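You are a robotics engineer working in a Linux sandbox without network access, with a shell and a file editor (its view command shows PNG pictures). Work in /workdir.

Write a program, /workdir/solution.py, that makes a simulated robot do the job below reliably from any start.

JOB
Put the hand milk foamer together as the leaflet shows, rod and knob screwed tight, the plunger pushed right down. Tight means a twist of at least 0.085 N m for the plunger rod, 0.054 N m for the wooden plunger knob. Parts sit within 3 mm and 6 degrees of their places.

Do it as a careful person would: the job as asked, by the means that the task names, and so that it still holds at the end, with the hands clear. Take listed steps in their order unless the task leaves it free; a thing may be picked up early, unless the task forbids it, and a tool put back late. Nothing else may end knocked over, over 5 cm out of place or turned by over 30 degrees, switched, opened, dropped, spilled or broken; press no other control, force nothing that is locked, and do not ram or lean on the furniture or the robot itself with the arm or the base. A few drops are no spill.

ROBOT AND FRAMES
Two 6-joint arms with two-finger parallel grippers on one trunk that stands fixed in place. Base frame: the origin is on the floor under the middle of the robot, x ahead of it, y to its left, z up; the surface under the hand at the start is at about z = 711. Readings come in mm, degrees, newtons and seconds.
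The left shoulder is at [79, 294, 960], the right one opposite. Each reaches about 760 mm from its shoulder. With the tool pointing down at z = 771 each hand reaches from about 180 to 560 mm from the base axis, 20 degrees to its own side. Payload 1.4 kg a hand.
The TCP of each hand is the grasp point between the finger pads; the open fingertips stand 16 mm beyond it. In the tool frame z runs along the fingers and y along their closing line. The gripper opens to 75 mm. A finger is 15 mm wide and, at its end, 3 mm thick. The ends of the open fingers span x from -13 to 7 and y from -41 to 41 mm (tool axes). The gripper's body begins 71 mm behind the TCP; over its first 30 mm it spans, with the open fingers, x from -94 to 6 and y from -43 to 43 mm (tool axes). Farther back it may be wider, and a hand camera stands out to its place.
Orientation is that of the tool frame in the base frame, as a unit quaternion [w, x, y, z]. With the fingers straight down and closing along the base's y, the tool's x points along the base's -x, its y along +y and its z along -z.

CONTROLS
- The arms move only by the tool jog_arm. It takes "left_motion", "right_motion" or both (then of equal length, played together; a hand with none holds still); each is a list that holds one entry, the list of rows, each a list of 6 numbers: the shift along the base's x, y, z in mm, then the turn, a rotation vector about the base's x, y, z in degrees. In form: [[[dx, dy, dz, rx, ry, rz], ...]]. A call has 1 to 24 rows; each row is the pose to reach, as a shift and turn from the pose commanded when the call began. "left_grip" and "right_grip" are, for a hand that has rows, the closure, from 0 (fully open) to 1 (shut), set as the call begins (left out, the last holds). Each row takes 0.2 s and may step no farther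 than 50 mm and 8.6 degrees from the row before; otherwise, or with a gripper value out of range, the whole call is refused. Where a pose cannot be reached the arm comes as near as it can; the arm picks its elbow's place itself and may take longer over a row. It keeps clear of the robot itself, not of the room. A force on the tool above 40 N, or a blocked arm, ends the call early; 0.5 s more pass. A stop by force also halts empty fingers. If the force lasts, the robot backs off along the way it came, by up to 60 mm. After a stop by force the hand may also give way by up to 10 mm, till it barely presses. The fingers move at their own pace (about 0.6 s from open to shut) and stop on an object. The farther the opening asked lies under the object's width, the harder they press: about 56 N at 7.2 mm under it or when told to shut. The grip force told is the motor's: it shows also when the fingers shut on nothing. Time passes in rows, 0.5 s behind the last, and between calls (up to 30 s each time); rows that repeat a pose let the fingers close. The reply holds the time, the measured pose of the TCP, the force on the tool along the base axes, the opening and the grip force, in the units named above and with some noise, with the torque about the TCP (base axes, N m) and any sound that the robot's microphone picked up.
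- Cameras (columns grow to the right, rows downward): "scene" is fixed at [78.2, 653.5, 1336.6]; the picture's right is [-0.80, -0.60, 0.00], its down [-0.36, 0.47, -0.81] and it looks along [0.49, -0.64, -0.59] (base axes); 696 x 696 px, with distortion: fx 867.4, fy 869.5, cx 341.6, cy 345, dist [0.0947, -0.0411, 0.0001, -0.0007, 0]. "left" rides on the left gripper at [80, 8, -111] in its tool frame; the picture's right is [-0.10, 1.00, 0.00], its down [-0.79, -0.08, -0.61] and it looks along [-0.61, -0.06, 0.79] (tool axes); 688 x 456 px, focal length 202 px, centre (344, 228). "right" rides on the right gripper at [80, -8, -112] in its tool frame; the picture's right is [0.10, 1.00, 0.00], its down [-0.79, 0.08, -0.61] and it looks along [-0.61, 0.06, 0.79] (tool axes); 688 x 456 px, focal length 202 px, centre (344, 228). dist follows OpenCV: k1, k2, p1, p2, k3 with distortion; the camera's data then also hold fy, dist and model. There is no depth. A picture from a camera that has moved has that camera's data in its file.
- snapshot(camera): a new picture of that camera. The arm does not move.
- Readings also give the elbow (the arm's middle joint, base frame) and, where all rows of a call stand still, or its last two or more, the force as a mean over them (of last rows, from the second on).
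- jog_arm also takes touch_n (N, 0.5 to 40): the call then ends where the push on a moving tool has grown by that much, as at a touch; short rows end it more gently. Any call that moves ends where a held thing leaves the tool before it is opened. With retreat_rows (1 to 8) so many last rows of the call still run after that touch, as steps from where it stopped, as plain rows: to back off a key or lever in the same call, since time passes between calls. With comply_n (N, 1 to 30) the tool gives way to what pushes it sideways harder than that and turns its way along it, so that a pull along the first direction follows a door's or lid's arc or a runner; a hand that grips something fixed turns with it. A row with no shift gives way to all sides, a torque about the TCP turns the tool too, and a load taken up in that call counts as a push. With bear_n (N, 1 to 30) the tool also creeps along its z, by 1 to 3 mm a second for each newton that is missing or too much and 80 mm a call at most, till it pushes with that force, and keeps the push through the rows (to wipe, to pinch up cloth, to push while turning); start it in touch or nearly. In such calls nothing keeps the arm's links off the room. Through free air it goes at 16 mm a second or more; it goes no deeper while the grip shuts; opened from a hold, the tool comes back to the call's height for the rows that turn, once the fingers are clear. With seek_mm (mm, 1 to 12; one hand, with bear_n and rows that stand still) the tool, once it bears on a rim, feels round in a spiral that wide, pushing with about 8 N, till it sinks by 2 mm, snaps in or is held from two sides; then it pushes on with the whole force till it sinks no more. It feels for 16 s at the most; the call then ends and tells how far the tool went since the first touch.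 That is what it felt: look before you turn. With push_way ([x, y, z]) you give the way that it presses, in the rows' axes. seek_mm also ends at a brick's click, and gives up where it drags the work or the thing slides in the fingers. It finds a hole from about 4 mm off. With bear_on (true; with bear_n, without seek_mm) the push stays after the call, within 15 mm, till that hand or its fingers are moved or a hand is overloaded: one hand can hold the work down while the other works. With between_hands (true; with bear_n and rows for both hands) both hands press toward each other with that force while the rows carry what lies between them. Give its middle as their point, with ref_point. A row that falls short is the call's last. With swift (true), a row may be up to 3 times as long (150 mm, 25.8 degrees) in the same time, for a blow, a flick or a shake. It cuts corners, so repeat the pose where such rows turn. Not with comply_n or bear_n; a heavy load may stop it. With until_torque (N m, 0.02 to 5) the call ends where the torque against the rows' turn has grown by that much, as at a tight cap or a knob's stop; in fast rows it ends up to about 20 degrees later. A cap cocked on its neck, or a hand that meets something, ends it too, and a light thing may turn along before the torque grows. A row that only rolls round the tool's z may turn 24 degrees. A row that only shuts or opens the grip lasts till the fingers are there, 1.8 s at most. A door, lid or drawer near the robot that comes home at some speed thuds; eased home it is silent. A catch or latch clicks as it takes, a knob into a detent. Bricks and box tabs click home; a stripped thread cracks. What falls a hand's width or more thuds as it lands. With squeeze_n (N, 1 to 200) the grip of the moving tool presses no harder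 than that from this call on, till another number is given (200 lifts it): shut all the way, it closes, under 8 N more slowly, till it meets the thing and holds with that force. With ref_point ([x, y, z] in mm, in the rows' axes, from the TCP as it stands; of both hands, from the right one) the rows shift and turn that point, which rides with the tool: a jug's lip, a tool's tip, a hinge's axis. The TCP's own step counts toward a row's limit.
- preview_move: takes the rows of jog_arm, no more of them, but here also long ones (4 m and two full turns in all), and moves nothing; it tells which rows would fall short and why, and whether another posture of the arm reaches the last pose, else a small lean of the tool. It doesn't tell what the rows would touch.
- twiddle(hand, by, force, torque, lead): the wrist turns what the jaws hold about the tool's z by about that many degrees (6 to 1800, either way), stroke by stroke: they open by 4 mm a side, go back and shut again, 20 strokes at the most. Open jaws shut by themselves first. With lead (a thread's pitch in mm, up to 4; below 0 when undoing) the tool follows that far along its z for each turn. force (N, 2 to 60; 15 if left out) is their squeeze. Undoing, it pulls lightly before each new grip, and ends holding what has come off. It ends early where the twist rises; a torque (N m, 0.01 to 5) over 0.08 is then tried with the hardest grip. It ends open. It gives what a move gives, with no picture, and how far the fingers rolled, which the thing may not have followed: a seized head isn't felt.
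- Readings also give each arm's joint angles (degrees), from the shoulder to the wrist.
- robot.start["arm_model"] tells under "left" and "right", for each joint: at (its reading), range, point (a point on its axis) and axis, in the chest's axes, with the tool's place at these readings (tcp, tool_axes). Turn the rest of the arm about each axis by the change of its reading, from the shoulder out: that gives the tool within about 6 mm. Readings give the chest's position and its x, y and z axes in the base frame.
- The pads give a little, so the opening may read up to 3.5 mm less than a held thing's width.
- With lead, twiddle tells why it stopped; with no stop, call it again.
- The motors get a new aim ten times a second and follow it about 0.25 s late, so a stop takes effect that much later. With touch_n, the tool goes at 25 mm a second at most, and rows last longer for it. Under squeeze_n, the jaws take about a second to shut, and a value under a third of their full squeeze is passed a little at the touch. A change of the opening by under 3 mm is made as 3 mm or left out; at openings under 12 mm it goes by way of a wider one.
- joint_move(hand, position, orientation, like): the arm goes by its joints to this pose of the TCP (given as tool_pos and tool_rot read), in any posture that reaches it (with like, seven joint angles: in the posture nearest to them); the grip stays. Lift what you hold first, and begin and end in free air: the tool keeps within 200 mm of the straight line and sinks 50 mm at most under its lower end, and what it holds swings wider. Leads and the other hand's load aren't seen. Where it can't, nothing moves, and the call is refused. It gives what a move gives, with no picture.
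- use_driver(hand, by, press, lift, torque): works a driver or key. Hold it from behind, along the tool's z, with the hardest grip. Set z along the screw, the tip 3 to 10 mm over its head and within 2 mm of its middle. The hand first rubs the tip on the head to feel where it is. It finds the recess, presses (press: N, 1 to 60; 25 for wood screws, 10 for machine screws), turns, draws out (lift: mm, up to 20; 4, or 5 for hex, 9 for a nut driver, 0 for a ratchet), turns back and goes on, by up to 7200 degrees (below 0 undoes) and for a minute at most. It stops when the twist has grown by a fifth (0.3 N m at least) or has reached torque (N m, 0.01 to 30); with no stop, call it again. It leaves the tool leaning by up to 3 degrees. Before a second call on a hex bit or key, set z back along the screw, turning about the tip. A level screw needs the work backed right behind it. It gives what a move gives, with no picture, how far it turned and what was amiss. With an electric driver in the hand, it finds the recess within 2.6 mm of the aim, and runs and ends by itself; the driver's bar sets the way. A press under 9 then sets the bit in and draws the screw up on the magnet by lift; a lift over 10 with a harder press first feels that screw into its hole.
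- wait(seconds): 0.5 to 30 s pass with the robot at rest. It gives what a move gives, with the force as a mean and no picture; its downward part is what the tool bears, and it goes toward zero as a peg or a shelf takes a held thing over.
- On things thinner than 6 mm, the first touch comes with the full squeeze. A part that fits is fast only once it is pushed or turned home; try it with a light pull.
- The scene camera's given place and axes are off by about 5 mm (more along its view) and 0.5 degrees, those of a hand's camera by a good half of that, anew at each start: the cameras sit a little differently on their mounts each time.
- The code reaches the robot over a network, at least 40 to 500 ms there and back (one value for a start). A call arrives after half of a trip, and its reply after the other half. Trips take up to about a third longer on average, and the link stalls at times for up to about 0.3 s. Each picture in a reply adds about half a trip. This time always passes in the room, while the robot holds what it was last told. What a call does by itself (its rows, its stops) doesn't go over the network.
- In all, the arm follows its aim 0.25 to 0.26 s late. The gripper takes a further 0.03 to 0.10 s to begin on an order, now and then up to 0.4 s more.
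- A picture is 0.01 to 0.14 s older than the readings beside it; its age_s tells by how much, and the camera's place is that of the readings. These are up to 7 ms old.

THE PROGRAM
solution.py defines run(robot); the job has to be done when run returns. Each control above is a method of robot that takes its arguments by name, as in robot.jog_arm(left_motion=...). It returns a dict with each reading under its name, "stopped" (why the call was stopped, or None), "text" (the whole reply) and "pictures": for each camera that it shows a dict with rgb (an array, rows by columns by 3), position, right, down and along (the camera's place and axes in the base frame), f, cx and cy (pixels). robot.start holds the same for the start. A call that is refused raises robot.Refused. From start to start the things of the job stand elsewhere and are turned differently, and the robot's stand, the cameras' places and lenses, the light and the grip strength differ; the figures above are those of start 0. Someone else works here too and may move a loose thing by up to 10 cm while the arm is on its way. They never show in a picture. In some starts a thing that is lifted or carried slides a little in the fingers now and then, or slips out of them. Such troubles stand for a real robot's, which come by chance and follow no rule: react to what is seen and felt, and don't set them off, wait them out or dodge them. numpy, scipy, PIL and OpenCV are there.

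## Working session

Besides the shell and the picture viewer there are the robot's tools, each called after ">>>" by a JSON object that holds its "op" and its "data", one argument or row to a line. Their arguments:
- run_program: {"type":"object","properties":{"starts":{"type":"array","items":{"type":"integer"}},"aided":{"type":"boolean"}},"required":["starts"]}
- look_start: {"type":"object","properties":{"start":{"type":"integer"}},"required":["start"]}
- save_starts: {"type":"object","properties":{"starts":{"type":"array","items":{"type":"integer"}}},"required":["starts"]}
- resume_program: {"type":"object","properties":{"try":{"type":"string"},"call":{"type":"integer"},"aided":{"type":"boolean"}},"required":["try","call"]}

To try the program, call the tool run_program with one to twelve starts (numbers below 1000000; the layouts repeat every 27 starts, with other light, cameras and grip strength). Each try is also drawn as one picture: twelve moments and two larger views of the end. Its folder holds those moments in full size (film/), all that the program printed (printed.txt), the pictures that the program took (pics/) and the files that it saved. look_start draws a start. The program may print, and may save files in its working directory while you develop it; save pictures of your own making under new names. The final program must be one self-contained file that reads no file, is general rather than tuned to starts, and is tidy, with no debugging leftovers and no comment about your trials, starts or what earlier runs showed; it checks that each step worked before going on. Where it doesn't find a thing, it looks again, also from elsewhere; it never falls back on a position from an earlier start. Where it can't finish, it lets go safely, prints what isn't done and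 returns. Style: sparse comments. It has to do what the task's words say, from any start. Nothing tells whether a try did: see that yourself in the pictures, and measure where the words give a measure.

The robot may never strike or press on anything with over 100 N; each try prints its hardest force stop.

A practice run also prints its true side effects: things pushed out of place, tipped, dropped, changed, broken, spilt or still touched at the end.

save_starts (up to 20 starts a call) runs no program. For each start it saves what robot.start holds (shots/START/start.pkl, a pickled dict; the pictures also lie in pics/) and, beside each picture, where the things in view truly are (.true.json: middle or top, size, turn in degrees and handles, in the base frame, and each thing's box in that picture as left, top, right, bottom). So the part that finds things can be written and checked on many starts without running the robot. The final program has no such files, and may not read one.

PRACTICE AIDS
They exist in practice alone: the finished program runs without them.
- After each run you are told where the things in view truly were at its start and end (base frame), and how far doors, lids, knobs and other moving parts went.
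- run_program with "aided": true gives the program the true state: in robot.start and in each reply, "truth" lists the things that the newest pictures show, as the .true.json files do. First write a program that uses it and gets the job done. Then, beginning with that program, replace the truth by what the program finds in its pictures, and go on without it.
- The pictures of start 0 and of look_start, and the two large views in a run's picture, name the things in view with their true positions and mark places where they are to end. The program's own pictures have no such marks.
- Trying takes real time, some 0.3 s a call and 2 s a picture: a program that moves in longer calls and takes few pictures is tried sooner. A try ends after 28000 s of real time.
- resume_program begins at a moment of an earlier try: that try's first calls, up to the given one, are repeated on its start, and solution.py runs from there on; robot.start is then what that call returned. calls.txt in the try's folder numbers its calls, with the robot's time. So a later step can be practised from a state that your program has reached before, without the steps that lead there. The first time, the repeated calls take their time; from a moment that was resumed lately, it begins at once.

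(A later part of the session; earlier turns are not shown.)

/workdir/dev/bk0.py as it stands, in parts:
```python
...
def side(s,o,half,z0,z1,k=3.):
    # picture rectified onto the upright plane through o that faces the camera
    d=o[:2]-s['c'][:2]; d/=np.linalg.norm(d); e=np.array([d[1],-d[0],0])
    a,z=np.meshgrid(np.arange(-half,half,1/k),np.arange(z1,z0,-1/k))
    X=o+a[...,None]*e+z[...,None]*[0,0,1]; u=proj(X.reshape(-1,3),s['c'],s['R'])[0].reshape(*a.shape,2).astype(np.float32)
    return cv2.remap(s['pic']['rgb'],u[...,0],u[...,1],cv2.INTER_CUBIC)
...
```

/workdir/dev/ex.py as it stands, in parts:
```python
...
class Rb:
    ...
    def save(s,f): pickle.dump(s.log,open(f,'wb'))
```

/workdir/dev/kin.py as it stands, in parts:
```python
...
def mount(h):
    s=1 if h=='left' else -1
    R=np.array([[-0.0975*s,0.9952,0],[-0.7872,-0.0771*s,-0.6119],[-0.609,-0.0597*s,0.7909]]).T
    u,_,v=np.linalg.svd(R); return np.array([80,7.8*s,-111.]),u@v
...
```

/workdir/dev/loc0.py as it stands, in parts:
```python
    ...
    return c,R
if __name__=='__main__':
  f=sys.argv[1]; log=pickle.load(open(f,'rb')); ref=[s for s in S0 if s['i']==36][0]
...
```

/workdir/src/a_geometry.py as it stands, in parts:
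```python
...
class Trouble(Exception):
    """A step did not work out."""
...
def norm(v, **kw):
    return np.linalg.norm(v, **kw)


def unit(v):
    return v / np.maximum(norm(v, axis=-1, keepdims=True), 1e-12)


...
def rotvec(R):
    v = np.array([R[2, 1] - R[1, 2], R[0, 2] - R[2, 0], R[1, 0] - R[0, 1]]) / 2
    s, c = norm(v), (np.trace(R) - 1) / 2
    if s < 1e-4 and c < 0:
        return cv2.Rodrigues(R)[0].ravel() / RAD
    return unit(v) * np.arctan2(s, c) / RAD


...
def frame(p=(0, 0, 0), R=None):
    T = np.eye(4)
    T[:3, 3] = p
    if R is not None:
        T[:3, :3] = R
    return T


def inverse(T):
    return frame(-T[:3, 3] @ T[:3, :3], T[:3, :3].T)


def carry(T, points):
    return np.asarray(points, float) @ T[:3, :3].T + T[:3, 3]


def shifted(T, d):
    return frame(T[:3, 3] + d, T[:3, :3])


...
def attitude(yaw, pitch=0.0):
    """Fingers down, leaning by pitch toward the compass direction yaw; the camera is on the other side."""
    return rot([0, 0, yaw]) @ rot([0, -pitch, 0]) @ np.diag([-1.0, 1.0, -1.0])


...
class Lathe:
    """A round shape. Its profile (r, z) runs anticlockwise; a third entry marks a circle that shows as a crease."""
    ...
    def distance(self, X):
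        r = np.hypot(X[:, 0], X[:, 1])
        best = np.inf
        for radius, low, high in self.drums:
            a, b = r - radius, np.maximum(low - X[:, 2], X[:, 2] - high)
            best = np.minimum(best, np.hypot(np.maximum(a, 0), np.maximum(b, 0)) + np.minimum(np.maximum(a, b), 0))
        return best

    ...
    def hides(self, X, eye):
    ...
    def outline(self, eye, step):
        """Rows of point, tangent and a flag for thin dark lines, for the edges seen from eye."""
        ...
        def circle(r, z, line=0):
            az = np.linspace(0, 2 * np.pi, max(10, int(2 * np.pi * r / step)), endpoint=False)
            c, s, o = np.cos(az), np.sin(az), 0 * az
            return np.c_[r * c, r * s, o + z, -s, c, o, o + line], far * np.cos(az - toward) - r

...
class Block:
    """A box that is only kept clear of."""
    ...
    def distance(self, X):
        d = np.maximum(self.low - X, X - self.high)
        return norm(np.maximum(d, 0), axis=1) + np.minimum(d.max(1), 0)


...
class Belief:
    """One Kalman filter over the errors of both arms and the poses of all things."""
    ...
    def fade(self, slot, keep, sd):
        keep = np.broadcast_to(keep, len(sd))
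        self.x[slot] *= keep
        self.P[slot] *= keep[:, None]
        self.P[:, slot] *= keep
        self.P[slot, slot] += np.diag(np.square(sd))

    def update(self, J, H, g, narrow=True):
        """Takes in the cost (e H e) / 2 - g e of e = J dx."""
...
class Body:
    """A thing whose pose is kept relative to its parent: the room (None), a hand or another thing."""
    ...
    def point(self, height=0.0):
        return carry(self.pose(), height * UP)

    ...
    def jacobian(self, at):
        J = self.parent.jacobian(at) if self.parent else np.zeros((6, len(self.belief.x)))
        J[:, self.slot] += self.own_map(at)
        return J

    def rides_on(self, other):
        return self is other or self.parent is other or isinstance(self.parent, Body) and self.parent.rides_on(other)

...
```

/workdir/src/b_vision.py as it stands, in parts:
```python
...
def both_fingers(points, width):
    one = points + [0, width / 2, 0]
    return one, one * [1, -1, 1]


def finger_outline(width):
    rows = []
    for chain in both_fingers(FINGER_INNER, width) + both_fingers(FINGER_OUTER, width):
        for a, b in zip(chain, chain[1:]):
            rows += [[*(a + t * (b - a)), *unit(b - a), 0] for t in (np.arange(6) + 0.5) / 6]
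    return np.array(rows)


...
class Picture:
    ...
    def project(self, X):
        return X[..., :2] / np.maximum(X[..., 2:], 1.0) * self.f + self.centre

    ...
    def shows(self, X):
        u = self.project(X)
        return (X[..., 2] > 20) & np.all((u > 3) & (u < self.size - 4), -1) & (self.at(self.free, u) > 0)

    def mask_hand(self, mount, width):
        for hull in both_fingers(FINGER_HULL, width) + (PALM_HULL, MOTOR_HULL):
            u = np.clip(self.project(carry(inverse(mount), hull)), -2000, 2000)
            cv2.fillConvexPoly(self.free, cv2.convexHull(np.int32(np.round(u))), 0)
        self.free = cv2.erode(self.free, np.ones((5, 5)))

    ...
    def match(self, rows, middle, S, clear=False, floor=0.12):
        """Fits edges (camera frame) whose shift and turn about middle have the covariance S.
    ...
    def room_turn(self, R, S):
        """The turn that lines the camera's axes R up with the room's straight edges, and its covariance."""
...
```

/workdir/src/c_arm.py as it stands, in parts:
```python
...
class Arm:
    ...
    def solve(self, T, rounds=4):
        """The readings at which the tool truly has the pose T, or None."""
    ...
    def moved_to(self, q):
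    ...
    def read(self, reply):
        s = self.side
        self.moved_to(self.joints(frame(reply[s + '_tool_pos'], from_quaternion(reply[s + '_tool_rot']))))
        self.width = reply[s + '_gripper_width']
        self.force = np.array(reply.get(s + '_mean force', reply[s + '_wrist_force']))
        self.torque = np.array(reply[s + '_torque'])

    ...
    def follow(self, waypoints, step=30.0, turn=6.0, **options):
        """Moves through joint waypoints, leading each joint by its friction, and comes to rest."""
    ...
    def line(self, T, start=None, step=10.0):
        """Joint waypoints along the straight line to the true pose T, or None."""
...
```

```bash
cd /workdir; cat > src/d_world.py <<'E'
# ---------------------------------------------------------------- the table and what is on it

def box_points(xs, ys, zs):
    return np.array(list(itertools.product(xs, ys, zs)), float)


FINGER_SKIN = np.array([[5 + a * (back - 5), b * thick * (1 - 0.4 * a), z]
                        for z, back, thick in ((16, -7, 3), (6, -16, 4.5), (-6, -25, 7), (-18, -32, 10), (-30, -40, 15),
                                               (-42, -48, 20), (-54, -75, 25), (-64, -94, 25))
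                        for a in (0, 0.33, 0.67, 1) for b in (0, 1)])
PALM_SKIN = np.vstack([box_points(np.linspace(-94, 6, 8), np.linspace(-46, 46, 7), (-62, -96)),
                       box_points((-74, -44, -14), (-30, 0, 30), (-125, -160, -200)),
                       box_points((10, 30, 50), (-10, 10), (-114,)),
                       box_points((68, 96), (-20, 0, 20), (-104, -130))])


class World:
    def __init__(self, robot):
        self.robot, self.belief = robot, Belief()
        self.arms = [Arm(robot, self.belief, side) for side in ('left', 'right')]
        self.left, self.right = self.arms
        self.things = {name: Body(self.belief, name, shape) for name, shape in SHAPES.items()}
        self.fixtures = {}

    def __getitem__(self, name):
        return self.things[name]

    def present(self):
        return [b for b in self.things.values() if b.known]

    def calibrate(self, arm, pictures):
        """Finds how the camera truly sits on the hand, from the fingers in several pictures laid over each other."""
        blend = Picture({'rgb': np.mean([p.rgb for p in pictures], 0), 'f': pictures[0].f,
                         'cx': pictures[0].centre[0] + 0.5, 'cy': pictures[0].centre[1] + 0.5})
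        view = inverse(arm.told_mount)
        rows = finger_outline(arm.width)
        rows = np.c_[carry(view, rows[:, :3]), rows[:, 3:6] @ view[:3, :3].T, rows[:, 6]]
        e, _, _, share = blend.match(rows, np.zeros(3), np.diag(np.square([3, 3, 3, 0.25, 0.25, 0.25])))
        arm.mount = arm.told_mount @ inverse(frame(e[:3], rot(e[3:])))
        return share

    def take_room(self, arm, picture):
        def doubt():
            J = arm.jacobian(np.zeros(3))[3:]
            return J, J @ self.belief.P @ J.T

        J, S = doubt()
        R = arm.camera()[:3, :3]
        turn, noise = picture.room_turn(R, S)
        if turn @ np.linalg.solve(S + noise, turn) > 20:
            return
        H, R = np.linalg.inv(noise), rot(turn) @ R
        if norm(turn) > 1:
            self.belief.update(J, H, H @ turn, narrow=False)
        self.belief.update(doubt()[0], H, H @ rotvec(R @ arm.camera()[:3, :3].T))

    def edges_of(self, body, T, camera, picture, others):
        """The edges of a thing at the pose T that the picture should show, in the camera's frame."""
        eye, view = carry(inverse(T), camera[:3, 3]), inverse(camera) @ T
        rows = body.shape.outline(eye, max(0.8, 2 * norm(eye - body.shape.height / 2 * UP) / picture.f))
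        whole = len(rows)
        rows = rows[picture.shows(carry(view, rows[:, :3]))]
        for other, pose in others:
            if other is not body and not other.shape.clear and len(rows):
                into = inverse(pose)
                X, spot = carry(into @ T, rows[:, :3]), carry(into, camera[:3, 3])
                ray, middle = unit(X - spot), other.shape.height / 2 * UP - spot
                near = norm(np.cross(ray, middle), axis=1) < np.hypot(other.shape.radius, other.shape.height / 2)
                if near.any():
                    near[near] = other.shape.hides(X[near], spot)
                    rows = rows[~near]
        return np.c_[carry(view, rows[:, :3]), rows[:, 3:6] @ view[:3, :3].T, rows[:, 6]], len(rows) / max(whole, 1)

    def measure(self, arm, picture, body, others):
        """Fits one thing in a picture. Gives the share of its edges that were found, or None if it is out of view."""
        camera, middle = arm.camera(), body.point(body.shape.height / 2)
        rows, visible = self.edges_of(body, body.pose(), camera, picture, others)
        if len(rows) < 14 or visible < 0.2:
            return None
        J = np.kron(np.eye(2), camera[:3, :3].T) @ (body.jacobian(middle) - arm.jacobian(middle))
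        S = J @ self.belief.P @ J.T
        e, H, g, share = picture.match(rows, carry(inverse(camera), middle), S, body.shape.clear)
        if e @ (g - H @ e) > 30:
            share = min(share, 0.3)
        if share > 0.42:
            self.belief.update(J, H, g)
        return share

    def look(self, arm, picture=None, reach=430):
        """Takes a picture into the filter. Gives, for each thing in view, how well it was where it is believed to be."""
        picture = picture or arm.picture()
        self.take_room(arm, picture)
        eye, seen = arm.camera()[:3, 3], {}
        others = [(b, b.pose()) for b in self.present()]
        near = [b for b, T in others if norm(T[:3, 3] - eye) < reach]
        near.sort(key=lambda b: (b.shape.clear, np.trace(b.doubt(arm)[:3, :3]) / b.shape.radius))
        for body in near:
            share = self.measure(arm, picture, body, others)
            if share is not None:
                seen[body.name] = body.match = share
        self.last = picture
        return seen

    def clearance(self, arm, poses, width=None, ignore=(), between=()):
        """The least gap for each tool pose between the hand, with what it holds, and everything else."""
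        poses = np.array(poses).reshape(-1, 4, 4)
        fingers = np.vstack(both_fingers(FINGER_SKIN, arm.width if width is None else width))
        tool = inverse(arm.pose())
        held = [carry(tool @ b.pose(), b.shape.skin()) for b in self.present() if b.rides_on(arm)]
        skin = np.vstack([PALM_SKIN, fingers] + held)
        X = np.einsum('nij,kj->nki', poses[:, :3, :3], skin) + poses[:, None, :3, 3]
        gap = X[:, :len(PALM_SKIN), 2].min(1) - TABLE
        solids = [(b.shape, b.pose(), b in between) for b in self.present() if not b.rides_on(arm) and b not in ignore]
        for shape, T, gripped in solids + [(shape, T, False) for shape, T in self.fixtures.values()]:
            Y = X[:, :len(PALM_SKIN)] if gripped else X
            gap = np.minimum(gap, shape.distance(carry(inverse(T), Y.reshape(-1, 3))).reshape(len(Y), -1).min(1))
        return gap

    def raised(self, arm, T, z):
        """The pose T lifted to the height z, and drawn in toward the shoulder as far as the reach demands."""
        inward = unit((arm.shoulder - T[:3, 3]) * [1, 1, 0])
        for pull in range(0, 160, 15):
            via = shifted(T, max(z - T[2, 3], 0) * UP + pull * inward)
            if arm.solve(via, 2) is not None:
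                return via
        return None

    def travel(self, arm, T, margin=18.0, **options):
        """Goes to the true pose T by the lowest way that is clear."""
        start, best = arm.pose(), (-np.inf, None)
        ends = np.minimum(self.clearance(arm, [start, T]) - 3, margin)
        for lift in (0, 20, 40, 65, 90, 120, 150, 190, 230):
            z = max(start[2, 3], T[2, 3]) + lift
            a, b = self.raised(arm, start, z), self.raised(arm, T, z)
            if a is None or b is None:
                continue
            up, down, over = arm.line(a, start, 20), arm.line(T, b, 20), arm.solve(b)
            if up is None or down is None or over is None:
                continue
            count = int(max(norm(b[:3, 3] - a[:3, 3]) / 12, np.abs(over - up[-1]).max() / 5)) + 2
            across = list(np.linspace(up[-1], over, count))
            gap = self.clearance(arm, [arm.pose(q) for q in up + across + down])
            along = np.linspace(0, 1, count) * norm(b[:3, 3] - a[:3, 3]) + np.linspace(0, 20, count)
            need = np.minimum(margin, np.minimum(ends[0] + along / 3, ends[1] + along[::-1] / 3))
            spare = np.min(gap - np.r_[[ends[0]] * len(up), need, [ends[1]] * len(down)])
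            if spare > best[0]:
                best = spare, up + [over] + down
            if spare >= 0:
                break
        if best[0] < -0.6 * margin:
            raise Trouble(f'there is no clear way for the {arm.side} hand')
        return arm.follow(best[1], **options)

    def stances(self, arm, point, pitches, rises=(0,), **how):
        """Tool poses with the TCP at a point, best first, as (merit, pitch, pose); rises must be in reach as well."""
        bearing = np.arctan2(*(point - arm.shoulder)[1::-1]) / RAD
        found = []
        for pitch, yaw in itertools.product(pitches, range(-120, 121, 10)):
            T = frame(point, attitude(bearing + yaw, pitch))
            joints = [arm.solve(shifted(T, rise * UP), 2) for rise in rises]
            if all(q is not None for q in joints):
                room = min(np.min(np.minimum(q - LOWEST, HIGHEST - q)) for q in joints)
                found.append((min(room, 25) / 4 - pitch / 8 - abs(yaw) / 40, pitch, T))
        if not found:
            return []
        poses = [shifted(T, rise * UP) for _, _, T in found for rise in (0, 25, 55)]
        gaps = self.clearance(arm, poses, **how).reshape(-1, 3).min(1)
        found = [(merit + min(gap, 20) - 2 * max(10 - gap, 0), pitch, T)
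                 for (merit, pitch, T), gap in zip(found, gaps) if gap > 3]
        return sorted(found, key=lambda s: -s[0])


E
cat > dev/build.py <<'E'
"""build.py [exp file]: solution.py = src/*.py (+ dev harness + experiment)"""
import glob,sys
src=''.join(open(f).read() for f in sorted(glob.glob('/workdir/src/*.py')))
open('/workdir/dev/sol.py','w').write(src)
if len(sys.argv)>1 and sys.argv[1]=='final': open('/workdir/solution.py','w').write(src.rstrip()+'\n')
elif len(sys.argv)>1:
    open('/workdir/solution.py','w').write(src+open('/workdir/dev/harness.py').read()+open(sys.argv[1]).read())
E
cat > dev/harness.py <<'E'

# ================= dev harness
import pickle as _pk, time as _tm, sys as _sys, os as _os, json as _js, traceback as _tb
np.set_printoptions(precision=2, suppress=True, linewidth=200)
class Tap:
    def __init__(s, robot, n=0):
        s._r = robot; s.start = robot.start; s.Refused = robot.Refused; s.n = n; s.log = []; s.truth = {}; s.note(robot.start); s.t = 0
    def note(s, r):
        t = r.get('truth') or []
        if isinstance(t, dict): t = t.get('things') or [x for v in t.values() for x in (v['things'] if isinstance(v, dict) else v)]
        for x in t: s.truth[x['name']] = x
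    def __getattr__(s, name):
        f = getattr(s._r, name)
        def call(**kw):
            s.n += 1
            r = f(**kw); s.note(r); s.t = r.get('time', s.t)
            s.log.append((s.n, name, kw, {k: v for k, v in r.items() if k != 'pictures'}))
            if r.get('stopped'): print(f'  [{s.n}] STOP', r['stopped'])
            extra = [l for l in r.get('text', '').split('\n') if not l.startswith(('left_', 'right_', 'time', 'chest', 'left joints', 'right joints'))]
            if name != 'snapshot' and extra: print(f'  [{s.n}]', ' | '.join(extra)[:400])
            return r
        return call
class _Pk(_pk.Pickler):
    def persistent_id(s, o):
        if isinstance(o, Tap): return 'robot'
        if isinstance(o, Picture): return 'none'
        if isinstance(o, type) and o.__module__ == World.__module__: return 'class ' + o.__name__
        for k, v in SHAPES.items():
            if o is v: return 'shape ' + k
def save_state(o, name):
    with open(name, 'wb') as f: _Pk(f).dump(o)
def load_state(name, robot):
    class U(_pk.Unpickler):
        def persistent_load(s, k): return robot if k == 'robot' else None if k == 'none' else globals()[k[6:]] if k.startswith('class') else SHAPES[k[6:]]
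    return U(open(name, 'rb')).load()
def checkpoint(w, tag=''):
    save_state(w, f'cp{w.robot.n}.pkl'); print(f'== checkpoint {w.robot.n} {tag} t={w.robot.t}')
_look, _pic = World.look, Arm.picture
def _picture(s, shot=None):
    p = _pic(s, shot); p.n = s.robot.n if shot is None else 0; p.q = s.q.copy(); return p
def _logged_look(s, arm, picture=None, **kw):
    picture = picture or arm.picture()
    if SAVE_LOOKS: save_state((s, arm.side, picture.n), f'look{picture.n}_{arm.side}.pkl')
    seen = _look(s, arm, picture, **kw)
    LOOKS.append(dict(n=picture.n, side=arm.side, q=arm.q.copy(), lag=arm.lag, cam=arm.camera(), mount=arm.mount, width=arm.width, seen=seen, poses={b.name: b.pose() for b in s.present()}, held=[b.name for b in s.present() if b.rides_on(arm)]))
    if VERBOSE: print(f'  look[{picture.n}]', arm.side[0], ' '.join(f'{k[:5]}:{v:.2f}' for k, v in seen.items()))
    return seen
LOOKS, SAVE_LOOKS, VERBOSE = [], True, True
World.look, Arm.picture = _logged_look, _picture
TRUE = {'holder': 'copper beaker holder', 'beaker': 'foamer beaker', 'plate': 'plunger foot plate', 'black disc': 'black mesh disc', 'red disc': 'red mesh disc', 'spacer': 'blue spacer', 'rod': 'plunger rod', 'stand': 'rod stand', 'lid': 'copper foamer lid', 'knob': 'wooden plunger knob'}
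def true_pose(truth, name):
    t = truth.get(TRUE['holder' if name == 'handle' else name])
    if t is None: return None
    R = rot([0, 0, t['yaw']]); p = np.array([*t['centre'][:2], t['foot_top_z'][0]], float)
    if name in ('holder', 'handle'): p += R[:, 0] * (-17.5 + (HANDLE_OUT if name == 'handle' else 0))
    return frame(p, R)
def init_from_truth(w, truth):
    for name in TRUE:
        T = true_pose(truth, name)
        if T is not None: w[name].put(None, T, [.6, .6, .1 if T[2, 3] < 712 else .5, .1, .1, 2])
    w['handle'].put(w['holder'], frame([HANDLE_OUT, 0, 0]), [1, .1, 1, 0, 0, 0])
    t = truth['disc rest']; w.fixtures['rest'] = Block([-75, -25, 0], [75, 25, 17]), frame([*t['centre'][:2], TABLE], rot([0, 0, t['yaw']]))
    if 'bamboo plant' in truth:
        t = truth['bamboo plant']; w.fixtures['plant'] = Lathe((0, 0), (56, 0), (56, 90), (30, 90), (30, 280), (100, 280), (100, 620), (0, 620)), frame([*t['centre'][:2], TABLE])
        x, y = t['centre'][:2]; w.fixtures['leaflet'] = Block([0, -210, 0], [30, 210, 300]), frame([x + 28, y + 275, TABLE], rot([0, 20, 0]))
def harness(robot, f, n=0):
    tap = Tap(robot, n); t0 = _tm.time()
    try: f(tap)
    except Exception: print(_tb.format_exc())
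    _pk.dump((tap.log, LOOKS), open('log.pkl', 'wb')); print('real', round(_tm.time() - t0), 'sim', tap.t, 'calls', tap.n)
E
cat > dev/e1.py <<'E'
def exp(robot):
    w=World(robot); truth=robot.truth; print(list(truth))
    for arm in w.arms:
        pics=[arm.picture(robot.start['pictures'][arm.side])]
        s=arm.sign
        for p,yaw,pit in (([400,230*s,930],-15*s,25),([400,170*s,930],-45*s,10),([380,300*s,930],20*s,30)):
            arm.follow([arm.joints(frame(p,attitude(yaw,pit)))]); pics.append(arm.picture())
        print('calib',w.calibrate(arm,pics),arm.mount[:3,3]-arm.told_mount[:3,3])
        if arm is w.left: init_from_truth(w,truth)
        for p in pics[::-1]:
            arm.moved_to(p.q); w.look(arm,p)
        arm.follow([arm.joints(frame([330,330*s,960],attitude(0,10)))]); w.look(arm)
    for b in w.present(): print(b.name,b.point()-true_pose(truth,b.name)[:3,3])
    checkpoint(w,'start')
def run(robot): harness(robot,exp)
E
python3 dev/build.py dev/e1.py; python3 -c "import solution"
```

```text
(no output)
```

>>> {"op": "run_program", "data": {
  "starts": [8],
  "aided": true
}}

```text
start 8: the program ran to its end; ended at 31 s after 16 calls; force stops 0; side effects: none; picture: runs/008_start8/film.png
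truly, at the start (base frame, mm): copper beaker holder middle [520.0, 152.0, 758.0], turned -153.0 degrees; foamer beaker middle [501.0, 298.0, 768.0], turned -171.0 degrees; plunger foot plate middle [407.0, 156.0, 729.0], turned -41.0 degrees; black mesh disc middle [383.0, 54.0, 735.0], turned -80.0 degrees; blue spacer middle [469.0, 58.0, 716.0], turned 48.0 degrees; red mesh disc middle [400.0, -37.0, 735.0], turned -80.0 degrees; copper foamer lid middle [391.0, 293.0, 724.0], turned 114.0 degrees; plunger rod middle [475.0, -7.0, 783.0], turned -82.0 degrees; wooden plunger knob middle [386.0, -133.0, 723.0], turned 153.0 degrees; disc rest middle [391.0, 9.0, 726.0], turned -80.0 degrees; pebble middle [524.0, -142.0, 798.0], turned 42.0 degrees; pebble middle [538.0, -100.0, 797.0], turned -4.0 degrees; bamboo plant middle [580.0, -137.0, 1018.0], turned -80.0 degrees; rod stand middle [475.0, -7.0, 722.0], turned -82.0 degrees; pebble middle [538.0, -160.0, 797.0], turned -70.0 degrees; pebble middle [560.0, -93.0, 798.0], turned -12.0 degrees
truly, at the end (base frame, mm): copper beaker holder middle [520.0, 152.0, 758.0], turned -153.0 degrees; foamer beaker middle [501.0, 298.0, 768.0], turned -171.0 degrees; plunger foot plate middle [407.0, 156.0, 729.0], turned -41.0 degrees; black mesh disc middle [383.0, 54.0, 735.0], turned -80.0 degrees; blue spacer middle [469.0, 58.0, 716.0], turned 48.0 degrees; red mesh disc middle [400.0, -37.0, 735.0], turned -80.0 degrees; copper foamer lid middle [391.0, 293.0, 724.0], turned 114.0 degrees; plunger rod middle [475.0, -7.0, 783.0], turned -82.0 degrees; wooden plunger knob middle [386.0, -133.0, 723.0], turned 153.0 degrees; pebble middle [538.0, -160.0, 797.0], turned -70.0 degrees; pebble middle [560.0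, -168.0, 797.0], turned -75.0 degrees; bamboo plant middle [580.0, -137.0, 1018.0], turned -80.0 degrees; pebble middle [582.0, -160.0, 798.0], turned -47.0 degrees; pebble middle [538.0, -100.0, 797.0], turned -4.0 degrees; pebble middle [596.0, -142.0, 798.0], turned 54.0 degrees; pebble middle [560.0, -93.0, 798.0], turned -12.0 degrees
['copper beaker holder', 'foamer beaker', 'plunger foot plate', 'black mesh disc', 'blue spacer', 'red mesh disc', 'copper foamer lid', 'plunger rod', 'wooden plunger knob', 'disc rest', 'pebble', 'bamboo plant', 'rod stand']
calib 0.9416666666666667 [ 2.68  0.12 -0.47]
  look[6] l holde:0.82 lid:0.76 plate:0.89 space:1.00 handl:0.46 beake:0.60
  look[4] l holde:0.20 lid:0.24 plate:0.47 black:0.46 red d:0.30 space:0.57 handl:0.12 beake:0.13
  look[2] l lid:0.88 holde:0.65 plate:0.36 black:0.33 red d:0.94 space:0.32 handl:0.36 beake:0.61
  look[0] l lid:0.59 plate:0.26 black:0.30 beake:0.39
  look[8] l lid:0.91
calib 0.9416666666666667 [ 3.64 -1.79 -3.98]
  look[14] r red d:0.90 knob:1.00
  look[12] r red d:0.87 black:0.96 stand:0.96 knob:1.00 rod:0.79
  look[10] r red d:0.95 knob:1.00
  look[0] r 
  look[16] r 
holder [ 0.61 -0.06 -0.01]
handle [ 2.72 -1.53  1.27]
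beaker [0.46 0.15 0.01]
plate [ 0.19  0.23 -0.01]
black disc [ 0.53  0.12 -0.15]
red disc [-0.88 -0.53  0.7 ]
spacer [-0.05  0.44 -0.  ]
rod [-0.16 -0.07 -0.15]
stand [-0.01 -0.04 -0.  ]
lid [-0.27 -0.05  0.01]
knob [-0.15 -0.45  0.  ]
== checkpoint 16 start t=30.2
real 22 sim 30.2 calls 16
```

```bash
cd /workdir; cat > dev/off.py <<'E'
"""offline helpers: load a saved look, rerun it, draw overlays"""
import glob,json,sys,os
from PIL import Image
os.system('python3 /workdir/dev/build.py')
exec(open('/workdir/dev/sol.py').read()+open('/workdir/dev/harness.py').read())
SAVE_LOOKS=False
def rundir(r): return glob.glob(f'/workdir/runs/{int(r):03d}_*')[0]
def shot(r,n,side):
    f=f'{rundir(r)}/pics/{n:03d}_{side}'; d=json.load(open(f+'.json')); d={k:np.array(v) if isinstance(v,list) else v for k,v in d.items()}
    d['rgb']=np.array(Image.open(f+'.png').convert('RGB')); return d
def looks(r): return sorted((int(os.path.basename(f)[4:].split('_')[0]),f[:-4].split('_')[-1]) for f in glob.glob(rundir(r)+'/look*.pkl'))
def state(r,n,side=None):
    f=glob.glob(f'{rundir(r)}/look{n}_{side or "*"}.pkl')[0]; w,side,n=load_state(f,None)
    arm=w.left if side=='left' else w.right; p=Picture(shot(r,n,side)); p.mask_hand(arm.mount,arm.width); p.n=n
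    return w,arm,p
def overlay(w,arm,p,box=None,k=1,mask=False,dots=True,gain=1):
    x0,y0,x1,y1=box or (0,0,688,456)
    im=np.clip(p.tone*gain,0,255).astype(np.uint8)
    if mask: im=im.copy(); im[p.free==0,2]=160
    M=np.array([[k,0,-k*x0+(k-1)/2],[0,k,-k*y0+(k-1)/2]],float)
    im=cv2.warpAffine(im,M,(int(k*(x1-x0)),int(k*(y1-y0))),flags=cv2.INTER_CUBIC)
    oth=[(b,b.pose()) for b in w.present()]; cam=arm.camera()
    if dots:
      for b,T in oth:
        rows,_=w.edges_of(b,T,cam,p,oth)
        for u in p.project(rows[:,:3]): cv2.circle(im,tuple(int(v) for v in (M@[*u,1])*16),int(16*(.6 if k<2 else 1)),(0,255,0),-1,cv2.LINE_AA,4)
    return im
def sheet(ims,labels,cols,name='/workdir/view/a.png'):
    ims=[cv2.putText(np.ascontiguousarray(a.copy()),str(l),(5,18),0,0.6,(255,255,0),2) for a,l in zip(ims,labels)]
    H=max(a.shape[0] for a in ims);W=max(a.shape[1] for a in ims)
    ims=[np.pad(a,((0,H-a.shape[0]),(0,W-a.shape[1]),(0,0))) for a in ims]
    while len(ims)%cols: ims.append(ims[0]*0)
    Image.fromarray(np.vstack([np.hstack(ims[i:i+cols]) for i in range(0,len(ims),cols)])).save(name)
if __name__=='__main__':
    # off.py run n,n,n [zoom] [nodots]
    r=sys.argv[1]; k=float(sys.argv[3]) if len(sys.argv)>3 else 1; ims=[];L=[]
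    for n in sys.argv[2].split(','):
        w,arm,p=state(r,int(n)); w.look(arm,p)
        h=int(220/k); box=None if k==1 else (344-h,200-h,344+h,200+h)
        ims.append(overlay(w,arm,p,box,k,mask=k==1,dots=len(sys.argv)<5)[::-1,::-1]);L.append(n)
    sheet(ims,L,2 if k==1 else 3)
E
python3 dev/off.py 8 6,4,2,12
```

```text
Traceback (most recent call last):
  File "/workdir/dev/off.py", line 38, in <module>
    w,arm,p=state(r,int(n)); w.look(arm,p)
            ~~~~~^^^^^^^^^^
  File "/workdir/dev/off.py", line 14, in state
    arm=w.left if side=='left' else w.right; p=Picture(shot(r,n,side)); p.mask_hand(arm.mount,arm.width); p.n=n
                                                       ~~~~^^^^^^^^^^
  File "/workdir/dev/off.py", line 9, in shot
    f=f'{rundir(r)}/pics/{n:03d}_{side}'; d=json.load(open(f+'.json')); d={k:np.array(v) if isinstance(v,list) else v for k,v in d.items()}
                                                      ~~~~^^^^^^^^^^^
FileNotFoundError: [Errno 2] No such file or directory: '/workdir/runs/008_start8/pics/006_left.json'
```

View /workdir/view/a.png

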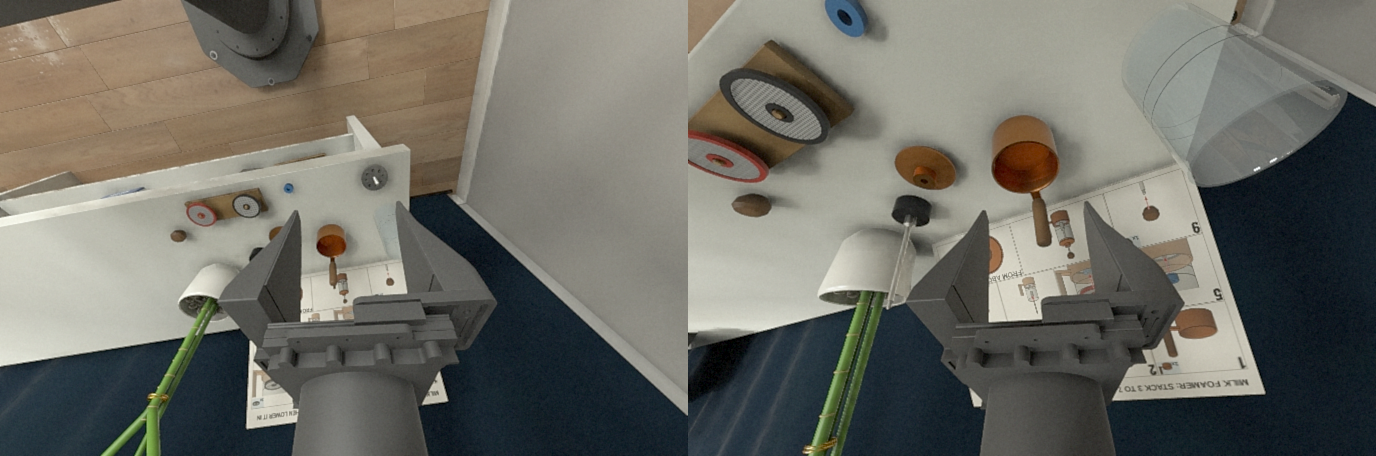

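```bash
cd /workdir; ls runs/008_start8/pics | grep png | tr '\n' ' '; head -8 runs/008_start8/calls.txt | cut -c1-150; cat runs/008_start8/pics/003_left.json
```

```text
000_left.png 000_right.png 000_scene.png 002_left.png 005_left.png 007_left.png 010_left.png 012_right.png 015_right.png 017_right.png 020_right.png 1 2.5 s jog_arm
2 2.6 s snapshot
3 5.8 s jog_arm
4 6.0 s snapshot
5 10.6 s jog_arm
6 10.8 s snapshot
7 14.3 s jog_arm
8 14.5 s snapshotcat: runs/008_start8/pics/003_left.json: No such file or directory
```

```bash
cd /workdir; df -h /workdir | tail -1; python3 - <<'E'
import re
s=open('dev/off.py').read()
s=s.replace("""    f=f'{rundir(r)}/pics/{n:03d}_{side}'; d=json""","""    files=sorted(glob.glob(f'{rundir(r)}/pics/*_{side}.png'),key=lambda f:int(os.path.basename(f).split('_')[0]))
    ns=[e[0] for e in _pk.load(open(rundir(r)+'/log.pkl','rb'))[0] if e[1]=='snapshot' and e[2]['camera']==side]
    f=(files[0] if n==0 else files[len(files)-len(ns)+ns.index(n)])[:-4]; d=json""")
open('dev/off.py','w').write(s)
E
python3 dev/off.py 8 6,4,2,12
```

```text
/dev/vda        252G  1.9G   80G   3% /
  look[6] l holde:0.82 lid:0.76 plate:0.89 space:1.00 handl:0.46 beake:0.60
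  look[4] l holde:0.20 lid:0.29 plate:0.49 black:0.45 red d:0.29 space:0.57 handl:0.12 beake:0.12
  look[2] l lid:0.88 holde:0.64 plate:0.36 black:0.33 red d:0.94 space:0.32 handl:0.36 beake:0.60
  look[12] r red d:0.87 black:0.93 stand:0.96 knob:1.00 rod:0.82
```

View /workdir/view/a.png

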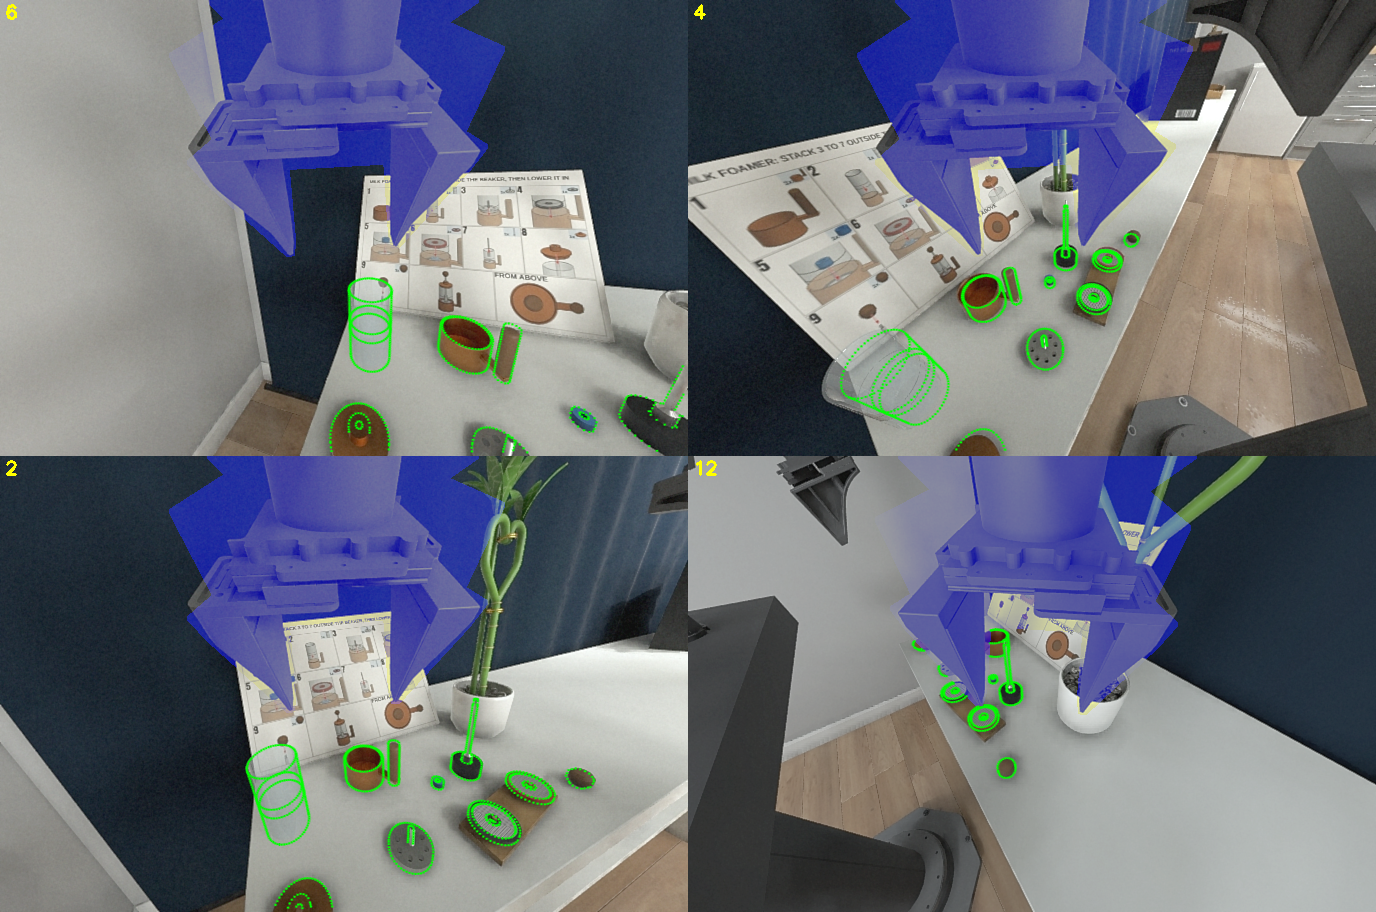

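```bash
cd /workdir; cat > /tmp/a.py <<'E'
exec(open('/workdir/dev/off.py').read().split("if __name__")[0])
for n in (6,4,2):
    w,arm,p=state(8,n)
    def sd():
        J=arm.jacobian(arm.camera()[:3,3]); return J@w.belief.P@J.T
    S=sd(); print(n,'q',arm.q,'sd',np.sqrt(np.diag(S)))
    t,N=p.room_turn(arm.camera()[:3,:3],S[3:,3:]); print(' turn',t,np.sqrt(np.diag(N)))
    t,N=p.room_turn(arm.camera()[:3,:3],np.eye(3)*9); print(' turn wide',t,np.sqrt(np.diag(N)))
    c=arm.camera(); w.take_room(arm,p); print(' after',np.sqrt(np.diag(sd())),arm.camera()[:3,3]-c[:3,3])
    w.look(arm,p); print(' after',np.sqrt(np.diag(sd())),arm.camera()[:3,3]-c[:3,3],rotvec(arm.camera()[:3,:3]@c[:3,:3].T))
    print(w.belief.x[arm.joint_slot].reshape(6,6).T,w.belief.x[arm.base_slot],w.belief.x[arm.tool_slot])
E
python3 /tmp/a.py
```

```text
6 q [  3.25  -5.19 122.74  34.25 101.31  20.36] sd [11.98  9.17 11.67  2.14  3.78  2.93]
 turn [ 1.23 -7.04  0.14] [0.25 0.33 0.29]
 turn wide [ 1.23 -7.04  0.14] [0.25 0.33 0.29]
 after [8.26 7.88 8.9  0.24 0.33 0.29] [15.56  1.04 14.99]
  look[6] l holde:0.76 lid:0.75 plate:0.89 space:1.00 handl:0.44 beake:0.61
 after [0.74 0.85 0.73 0.1  0.14 0.13] [-7.58 -1.34  1.2 ] [ 1.14 -6.72  0.24]
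[[ 0.62 -5.    1.82 -2.66  1.59  0.08]
 [ 0.    0.02  0.06 -0.06  0.06  0.  ]
 [ 0.02 -0.2  -0.04 -0.09 -0.01  0.  ]
 [ 0.    0.   -0.   -0.01 -0.    0.  ]
 [ 0.   -0.01 -0.   -0.   -0.    0.  ]
 [ 0.   -0.05  0.09 -0.16 -0.06 -0.  ]] [-1.77 -0.33 -3.6   0.06 -0.19 -0.02] [ 1.96  0.31 -0.91  0.06 -0.45 -0.01]
4 q [ 21.66  20.99  90.3   59.63  86.08 -22.86] sd [2.7  2.65 2.51 0.57 0.68 0.46]
 turn [ 0.34 -0.21 -0.04] [0.16 0.19 0.14]
 turn wide [ 0.34 -0.21 -0.04] [0.16 0.19 0.14]
 after [2.64 2.52 2.29 0.15 0.18 0.13] [-0.06 -0.55  0.59]
  look[4] l holde:0.18 lid:0.10 plate:0.50 black:0.42 red d:0.35 space:0.54 handl:0.16 beake:0.13
 after [0.95 0.87 1.46 0.11 0.12 0.09] [-6.55 -4.48  0.55] [ 0.29 -0.1  -0.05]
[[ 1.35 -6.11  2.45 -2.05  1.97  0.7 ]
 [ 0.25 -0.05  0.13 -0.    0.07 -0.14]
 [-0.   -0.23  0.1  -0.11 -0.07  0.02]
 [ 0.03 -0.01  0.01 -0.01 -0.01 -0.02]
 [-0.01 -0.01 -0.01 -0.01 -0.    0.  ]
 [ 0.   -0.1   0.1  -0.28 -0.35  0.  ]] [-3.08  1.26 -4.19  0.03 -0.27 -0.05] [-0.4  -1.31  3.4  -0.15 -0.3   0.02]
2 q [ 11.27   3.8  112.69  38.19  88.6   -3.15] sd [1.11 1.05 1.02 0.17 0.26 0.22]
 turn [ 0.12 -0.01  0.33] [0.19 0.19 0.14]
 turn wide [ 0.12 -0.01  0.33] [0.19 0.19 0.14]
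 after [1.08 1.04 1.02 0.12 0.15 0.12] [-0.15 -0.02  0.03]
  look[2] l lid:0.88 holde:0.66 plate:0.36 black:0.32 red d:0.94 space:0.32 handl:0.43 beake:0.61
 after [0.56 0.57 0.51 0.07 0.09 0.07] [ 0.9  -0.01 -2.76] [0.13 0.05 0.34]
[[ 1.06 -5.91  2.37 -2.24  1.81  0.43]
 [ 0.33 -0.03  0.18  0.02  0.08 -0.16]
 [-0.05 -0.17  0.12 -0.17  0.03  0.06]
 [ 0.04 -0.    0.01 -0.01  0.   -0.02]
 [-0.02  0.   -0.02 -0.02 -0.01  0.01]
 [ 0.   -0.08  0.11 -0.43  0.12  0.  ]] [-3.95 -0.02 -4.06 -0.02 -0.21 -0.04] [-0.78 -1.03  3.49 -0.3  -0.48  0.03]
```

```bash
cd /workdir; cat > dev/e2.py <<'E'
WANDER=np.array([.3,.3,.3,.5,.5,.5,4,4,4.])
def exp(robot):
    global VERBOSE; VERBOSE=False
    w=World(robot); truth=robot.truth; rng=np.random.default_rng(1)
    for arm in w.arms:
        pics=[arm.picture(robot.start['pictures'][arm.side])]
        s=arm.sign
        for p,yaw,pit in (([400,230*s,960],-15*s,25),([380,170*s,960],-45*s,10),([380,300*s,960],20*s,30)):
            arm.follow([arm.joints(frame(p,attitude(yaw,pit)))]); pics.append(arm.picture())
        print('calib',w.calibrate(arm,pics),arm.mount[:3,3]-arm.told_mount[:3,3])
        arm.follow([arm.joints(frame([330,330*s,960],attitude(0,10)))])
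    init_from_truth(w,truth)
    for arm in w.arms:
        s=arm.sign; k=0; names=('plate','lid','holder','spacer','black disc') if s>0 else ('knob','red disc','black disc')
        while k<30:
            c=w[names[rng.integers(len(names))]].point(); p=np.r_[c[:2]+rng.normal(0,25,2),rng.uniform(790,900) if k>4 else 900]
            T=frame(p,attitude(rng.uniform(-130,130),rng.choice([0,0,0,15,30,40])))
            if arm.solve(T) is None or w.clearance(arm,[T])[0]<(25 if k>4 else 50): continue
            try: w.travel(arm,T,margin=25 if k>4 else 45)
            except Trouble: continue
            w.belief.fade(arm.wander_slot,0.,WANDER)
            seen=w.look(arm); k+=1; J=arm.jacobian(arm.camera()[:3,3]); LOOKS[-1]['S']=J@w.belief.P@J.T
            print(robot.n,arm.q.round(0),np.round(list(seen.values()),1))
        w.travel(arm,frame([300,330*s,960],attitude(0,10)))
def run(robot): harness(robot,exp)
E
python3 dev/build.py dev/e2.py
```

```text
(no output)
```

>>> {"op": "run_program", "data": {
  "starts": [8],
  "aided": true
}}

```text
start 8: the program ran to its end; ended at 371 s after 156 calls; force stops 0; side effects: none; picture: runs/009_start8/film.png
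truly, at the start (base frame, mm): copper beaker holder middle [520.0, 152.0, 758.0], turned -153.0 degrees; foamer beaker middle [501.0, 298.0, 768.0], turned -171.0 degrees; plunger foot plate middle [407.0, 156.0, 729.0], turned -41.0 degrees; black mesh disc middle [383.0, 54.0, 735.0], turned -80.0 degrees; blue spacer middle [469.0, 58.0, 716.0], turned 48.0 degrees; red mesh disc middle [400.0, -37.0, 735.0], turned -80.0 degrees; copper foamer lid middle [391.0, 293.0, 724.0], turned 114.0 degrees; plunger rod middle [475.0, -7.0, 783.0], turned -82.0 degrees; wooden plunger knob middle [386.0, -133.0, 723.0], turned 153.0 degrees; disc rest middle [391.0, 9.0, 726.0], turned -80.0 degrees; pebble middle [524.0, -142.0, 798.0], turned 42.0 degrees; pebble middle [538.0, -100.0, 797.0], turned -4.0 degrees; bamboo plant middle [580.0, -137.0, 1018.0], turned -80.0 degrees; rod stand middle [475.0, -7.0, 722.0], turned -82.0 degrees; pebble middle [538.0, -160.0, 797.0], turned -70.0 degrees; pebble middle [560.0, -93.0, 798.0], turned -12.0 degrees
truly, at the end (base frame, mm): copper beaker holder middle [520.0, 152.0, 758.0], turned -153.0 degrees; foamer beaker middle [501.0, 298.0, 768.0], turned -171.0 degrees; plunger foot plate middle [459.0, 211.0, 729.0], turned -37.0 degrees; black mesh disc middle [383.0, 54.0, 735.0], turned -80.0 degrees; blue spacer middle [469.0, 58.0, 716.0], turned 48.0 degrees; red mesh disc middle [400.0, -37.0, 735.0], turned -80.0 degrees; copper foamer lid middle [391.0, 293.0, 724.0], turned 114.0 degrees; plunger rod middle [475.0, -7.0, 783.0], turned -82.0 degrees; wooden plunger knob middle [386.0, -133.0, 723.0], turned 153.0 degrees; bamboo plant middle [580.0, -137.0, 1018.0], turned -80.0 degrees; pebble middle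 [582.0, -160.0, 798.0], turned -47.0 degrees; pebble middle [538.0, -100.0, 797.0], turned -4.0 degrees; pebble middle [596.0, -142.0, 798.0], turned 54.0 degrees; pebble middle [560.0, -93.0, 798.0], turned -12.0 degrees; pebble middle [596.0, -119.0, 797.0], turned 15.0 degrees; pebble middle [582.0, -100.0, 798.0], turned -73.0 degrees
9 0.9 0.9 1.  0.8]
71 [  8.  24. 114.  50.  88. -87.] [0.6 0.9 0.  0.4]
73 [ 19.  52.  63.  71.  73. -86.] [0.8 0.8 0.9 0.  0.7 0.9 0.7 0.4 0.5]
76 [ 29.  46.  63.  82. 102. 105.] [0.6 0.9 0.9 0.  0.6 0.9 0.4 0.6]
78 [ 37.  37.  96.  35. 111.  47.] [0.8 0.7 0.9 0.9 0.  1.  0.9 1.  0.4 0.8 0.7]
80 [ 0. 33. 97. 56. 88. 16.] [0.7 0.9 0.  0.9 0.9 1.  1.  0.5 0.7 0.6]
82 [ 25.  35.  98.  48.  74. -68.] [0.8 1.  0.  0.8 1.  1.  1.  0.4]
87 [41. 55. 42. 83. 90. 92.] [0.6 1.  0.9 0.  0.9 1.  0.9 0.4 0.8 0.8]
89 [47. 58. 35. 82. 89. 58.] [0.7 0.9 1.  0.8 0.  0.8 1.  1.  0.2 0.9]
91 [43. 45. 61. 71. 89. 85.] [0.7 0.7 0.9 0.8 0.  0.9 1.  1.  0.3 0.8 0.7]
94 [ 36.  32.  82.  63.  89. -20.] [0.9 1.  1.  1.  1.  0.8]
97 [ 45.  16. 110.  29. 123.  57.] [0.8 0.9 0.9 0.  1.  0.9 1.  0.4 0.8]
99 [ 37.  36.  87.  54.  90. 102.] [0.8 0.9 0.9 0.  0.9 1.  1.  0.2 0.9]
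101 [45. 58. 53. 65. 89. 69.] [0.8 0.8 0.9 0.9 0.  0.9 1.  1.  0.8 0.7]
104 [ 36.  26. 103.  48.  90. -57.] [0.9 0.9 0.9 1. ]
107 [ 46.  42.  75.  54. 103.  68.] [0.8 0.8 1.  0.8 0.  1.  1.  1.  0.3 0.7 0.6]
109 [38. 52. 63. 62. 89. 27.] [0.9 0.9 0.9 0.  0.9 0.9 1.  0.8]
111 [ 46.  26. 102.  36. 127.  72.] [0.9 0.9 0.8 0.9 0.9 1.  0.3 0.8]
114 [ 39.  32.  83.  56.  76. -62.] [0.7 1.  0.9 0.  0.9 0.9 1.  0.5 0.8]
117 [40. 46. 61. 70. 89. 64.] [0.7 0.8 0.9 0.8 0.  1.  1.  1.  0.3 0.8]
119 [ 37.  27. 110.  40.  90. -24.] [1. 1.]
121 [ 41.  40.  87.  51.  90. -13.] [1.  1.  0.  1.  0.9 1. ]
123 [ 41.  55.  45.  77.  90. -17.] [0.8 1.  0.9 0.  1.  1.  0.8 0.5 0.8]
126 [36. 50. 62. 65. 89. 40.] [0.9 0.9 0.9 0.9 0.  1.  0.9 1.  0.3 0.7]
128 [ 39.  29.  97.  51.  90. -17.] [1.  0.9 1.  1.  1. ]
130 [ 31.   7. 137.  -5. 102.  19.] [0.9 1.  0.  1.  1.  0.9 0.5 0.8]
133 [ 52.  64.  28.  81. 105.  91.] [0.7 0.7 0.9 0.9 0.  0.9 1.  1.  0.5 0.7 0.7]
135 [37. 43. 65. 54. 90.  5.] [0.6 1.  0.9 0.  0.9 1.  0.5 0.8]
137 [ 40.  13. 115.  56. 129. 104.] [0.9]
140 [ 35.  29. 114.   6.  61. -38.] [0.9 0.8 0.9 0.1 1.  1.  0.7]
143 [39. 39. 87. 51. 89. 71.] [0.8 0.6 1.  0.9 0.  0.9 1.  1.  0.2 0.7]
145 [27. 28. 98. 51. 89. 64.] [0.8 1.  1.  0.  1.  1.  1.  0.3 0.6]
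147 [ 27.  26. 116.  22.  95.  23.] [1.  1.  0.  0.9 1.  1.  0.5]
149 [ 36.  20. 129.  -8.  70. -22.] [0.9 0.8 0.9 0.1 1.  0.9 0.5 0.8]
151 [ 58.  53.  69.  36. 113.  54.] [0.9 0.7 0.8 0.9 0.  1.  0.9 1.  0.4 0.8 0.6]
153 [ 19.  18. 126.   4.  88.   1.] [0.9 0.9 0.9 1.  0.9 0.8]
155 [ 35.  20. 130.  -1. 120.  47.] [0.9 0.9 0.8 0.9 0.9 1.  0.1 0.7]
real 290 sim 371.0 calls 156
```

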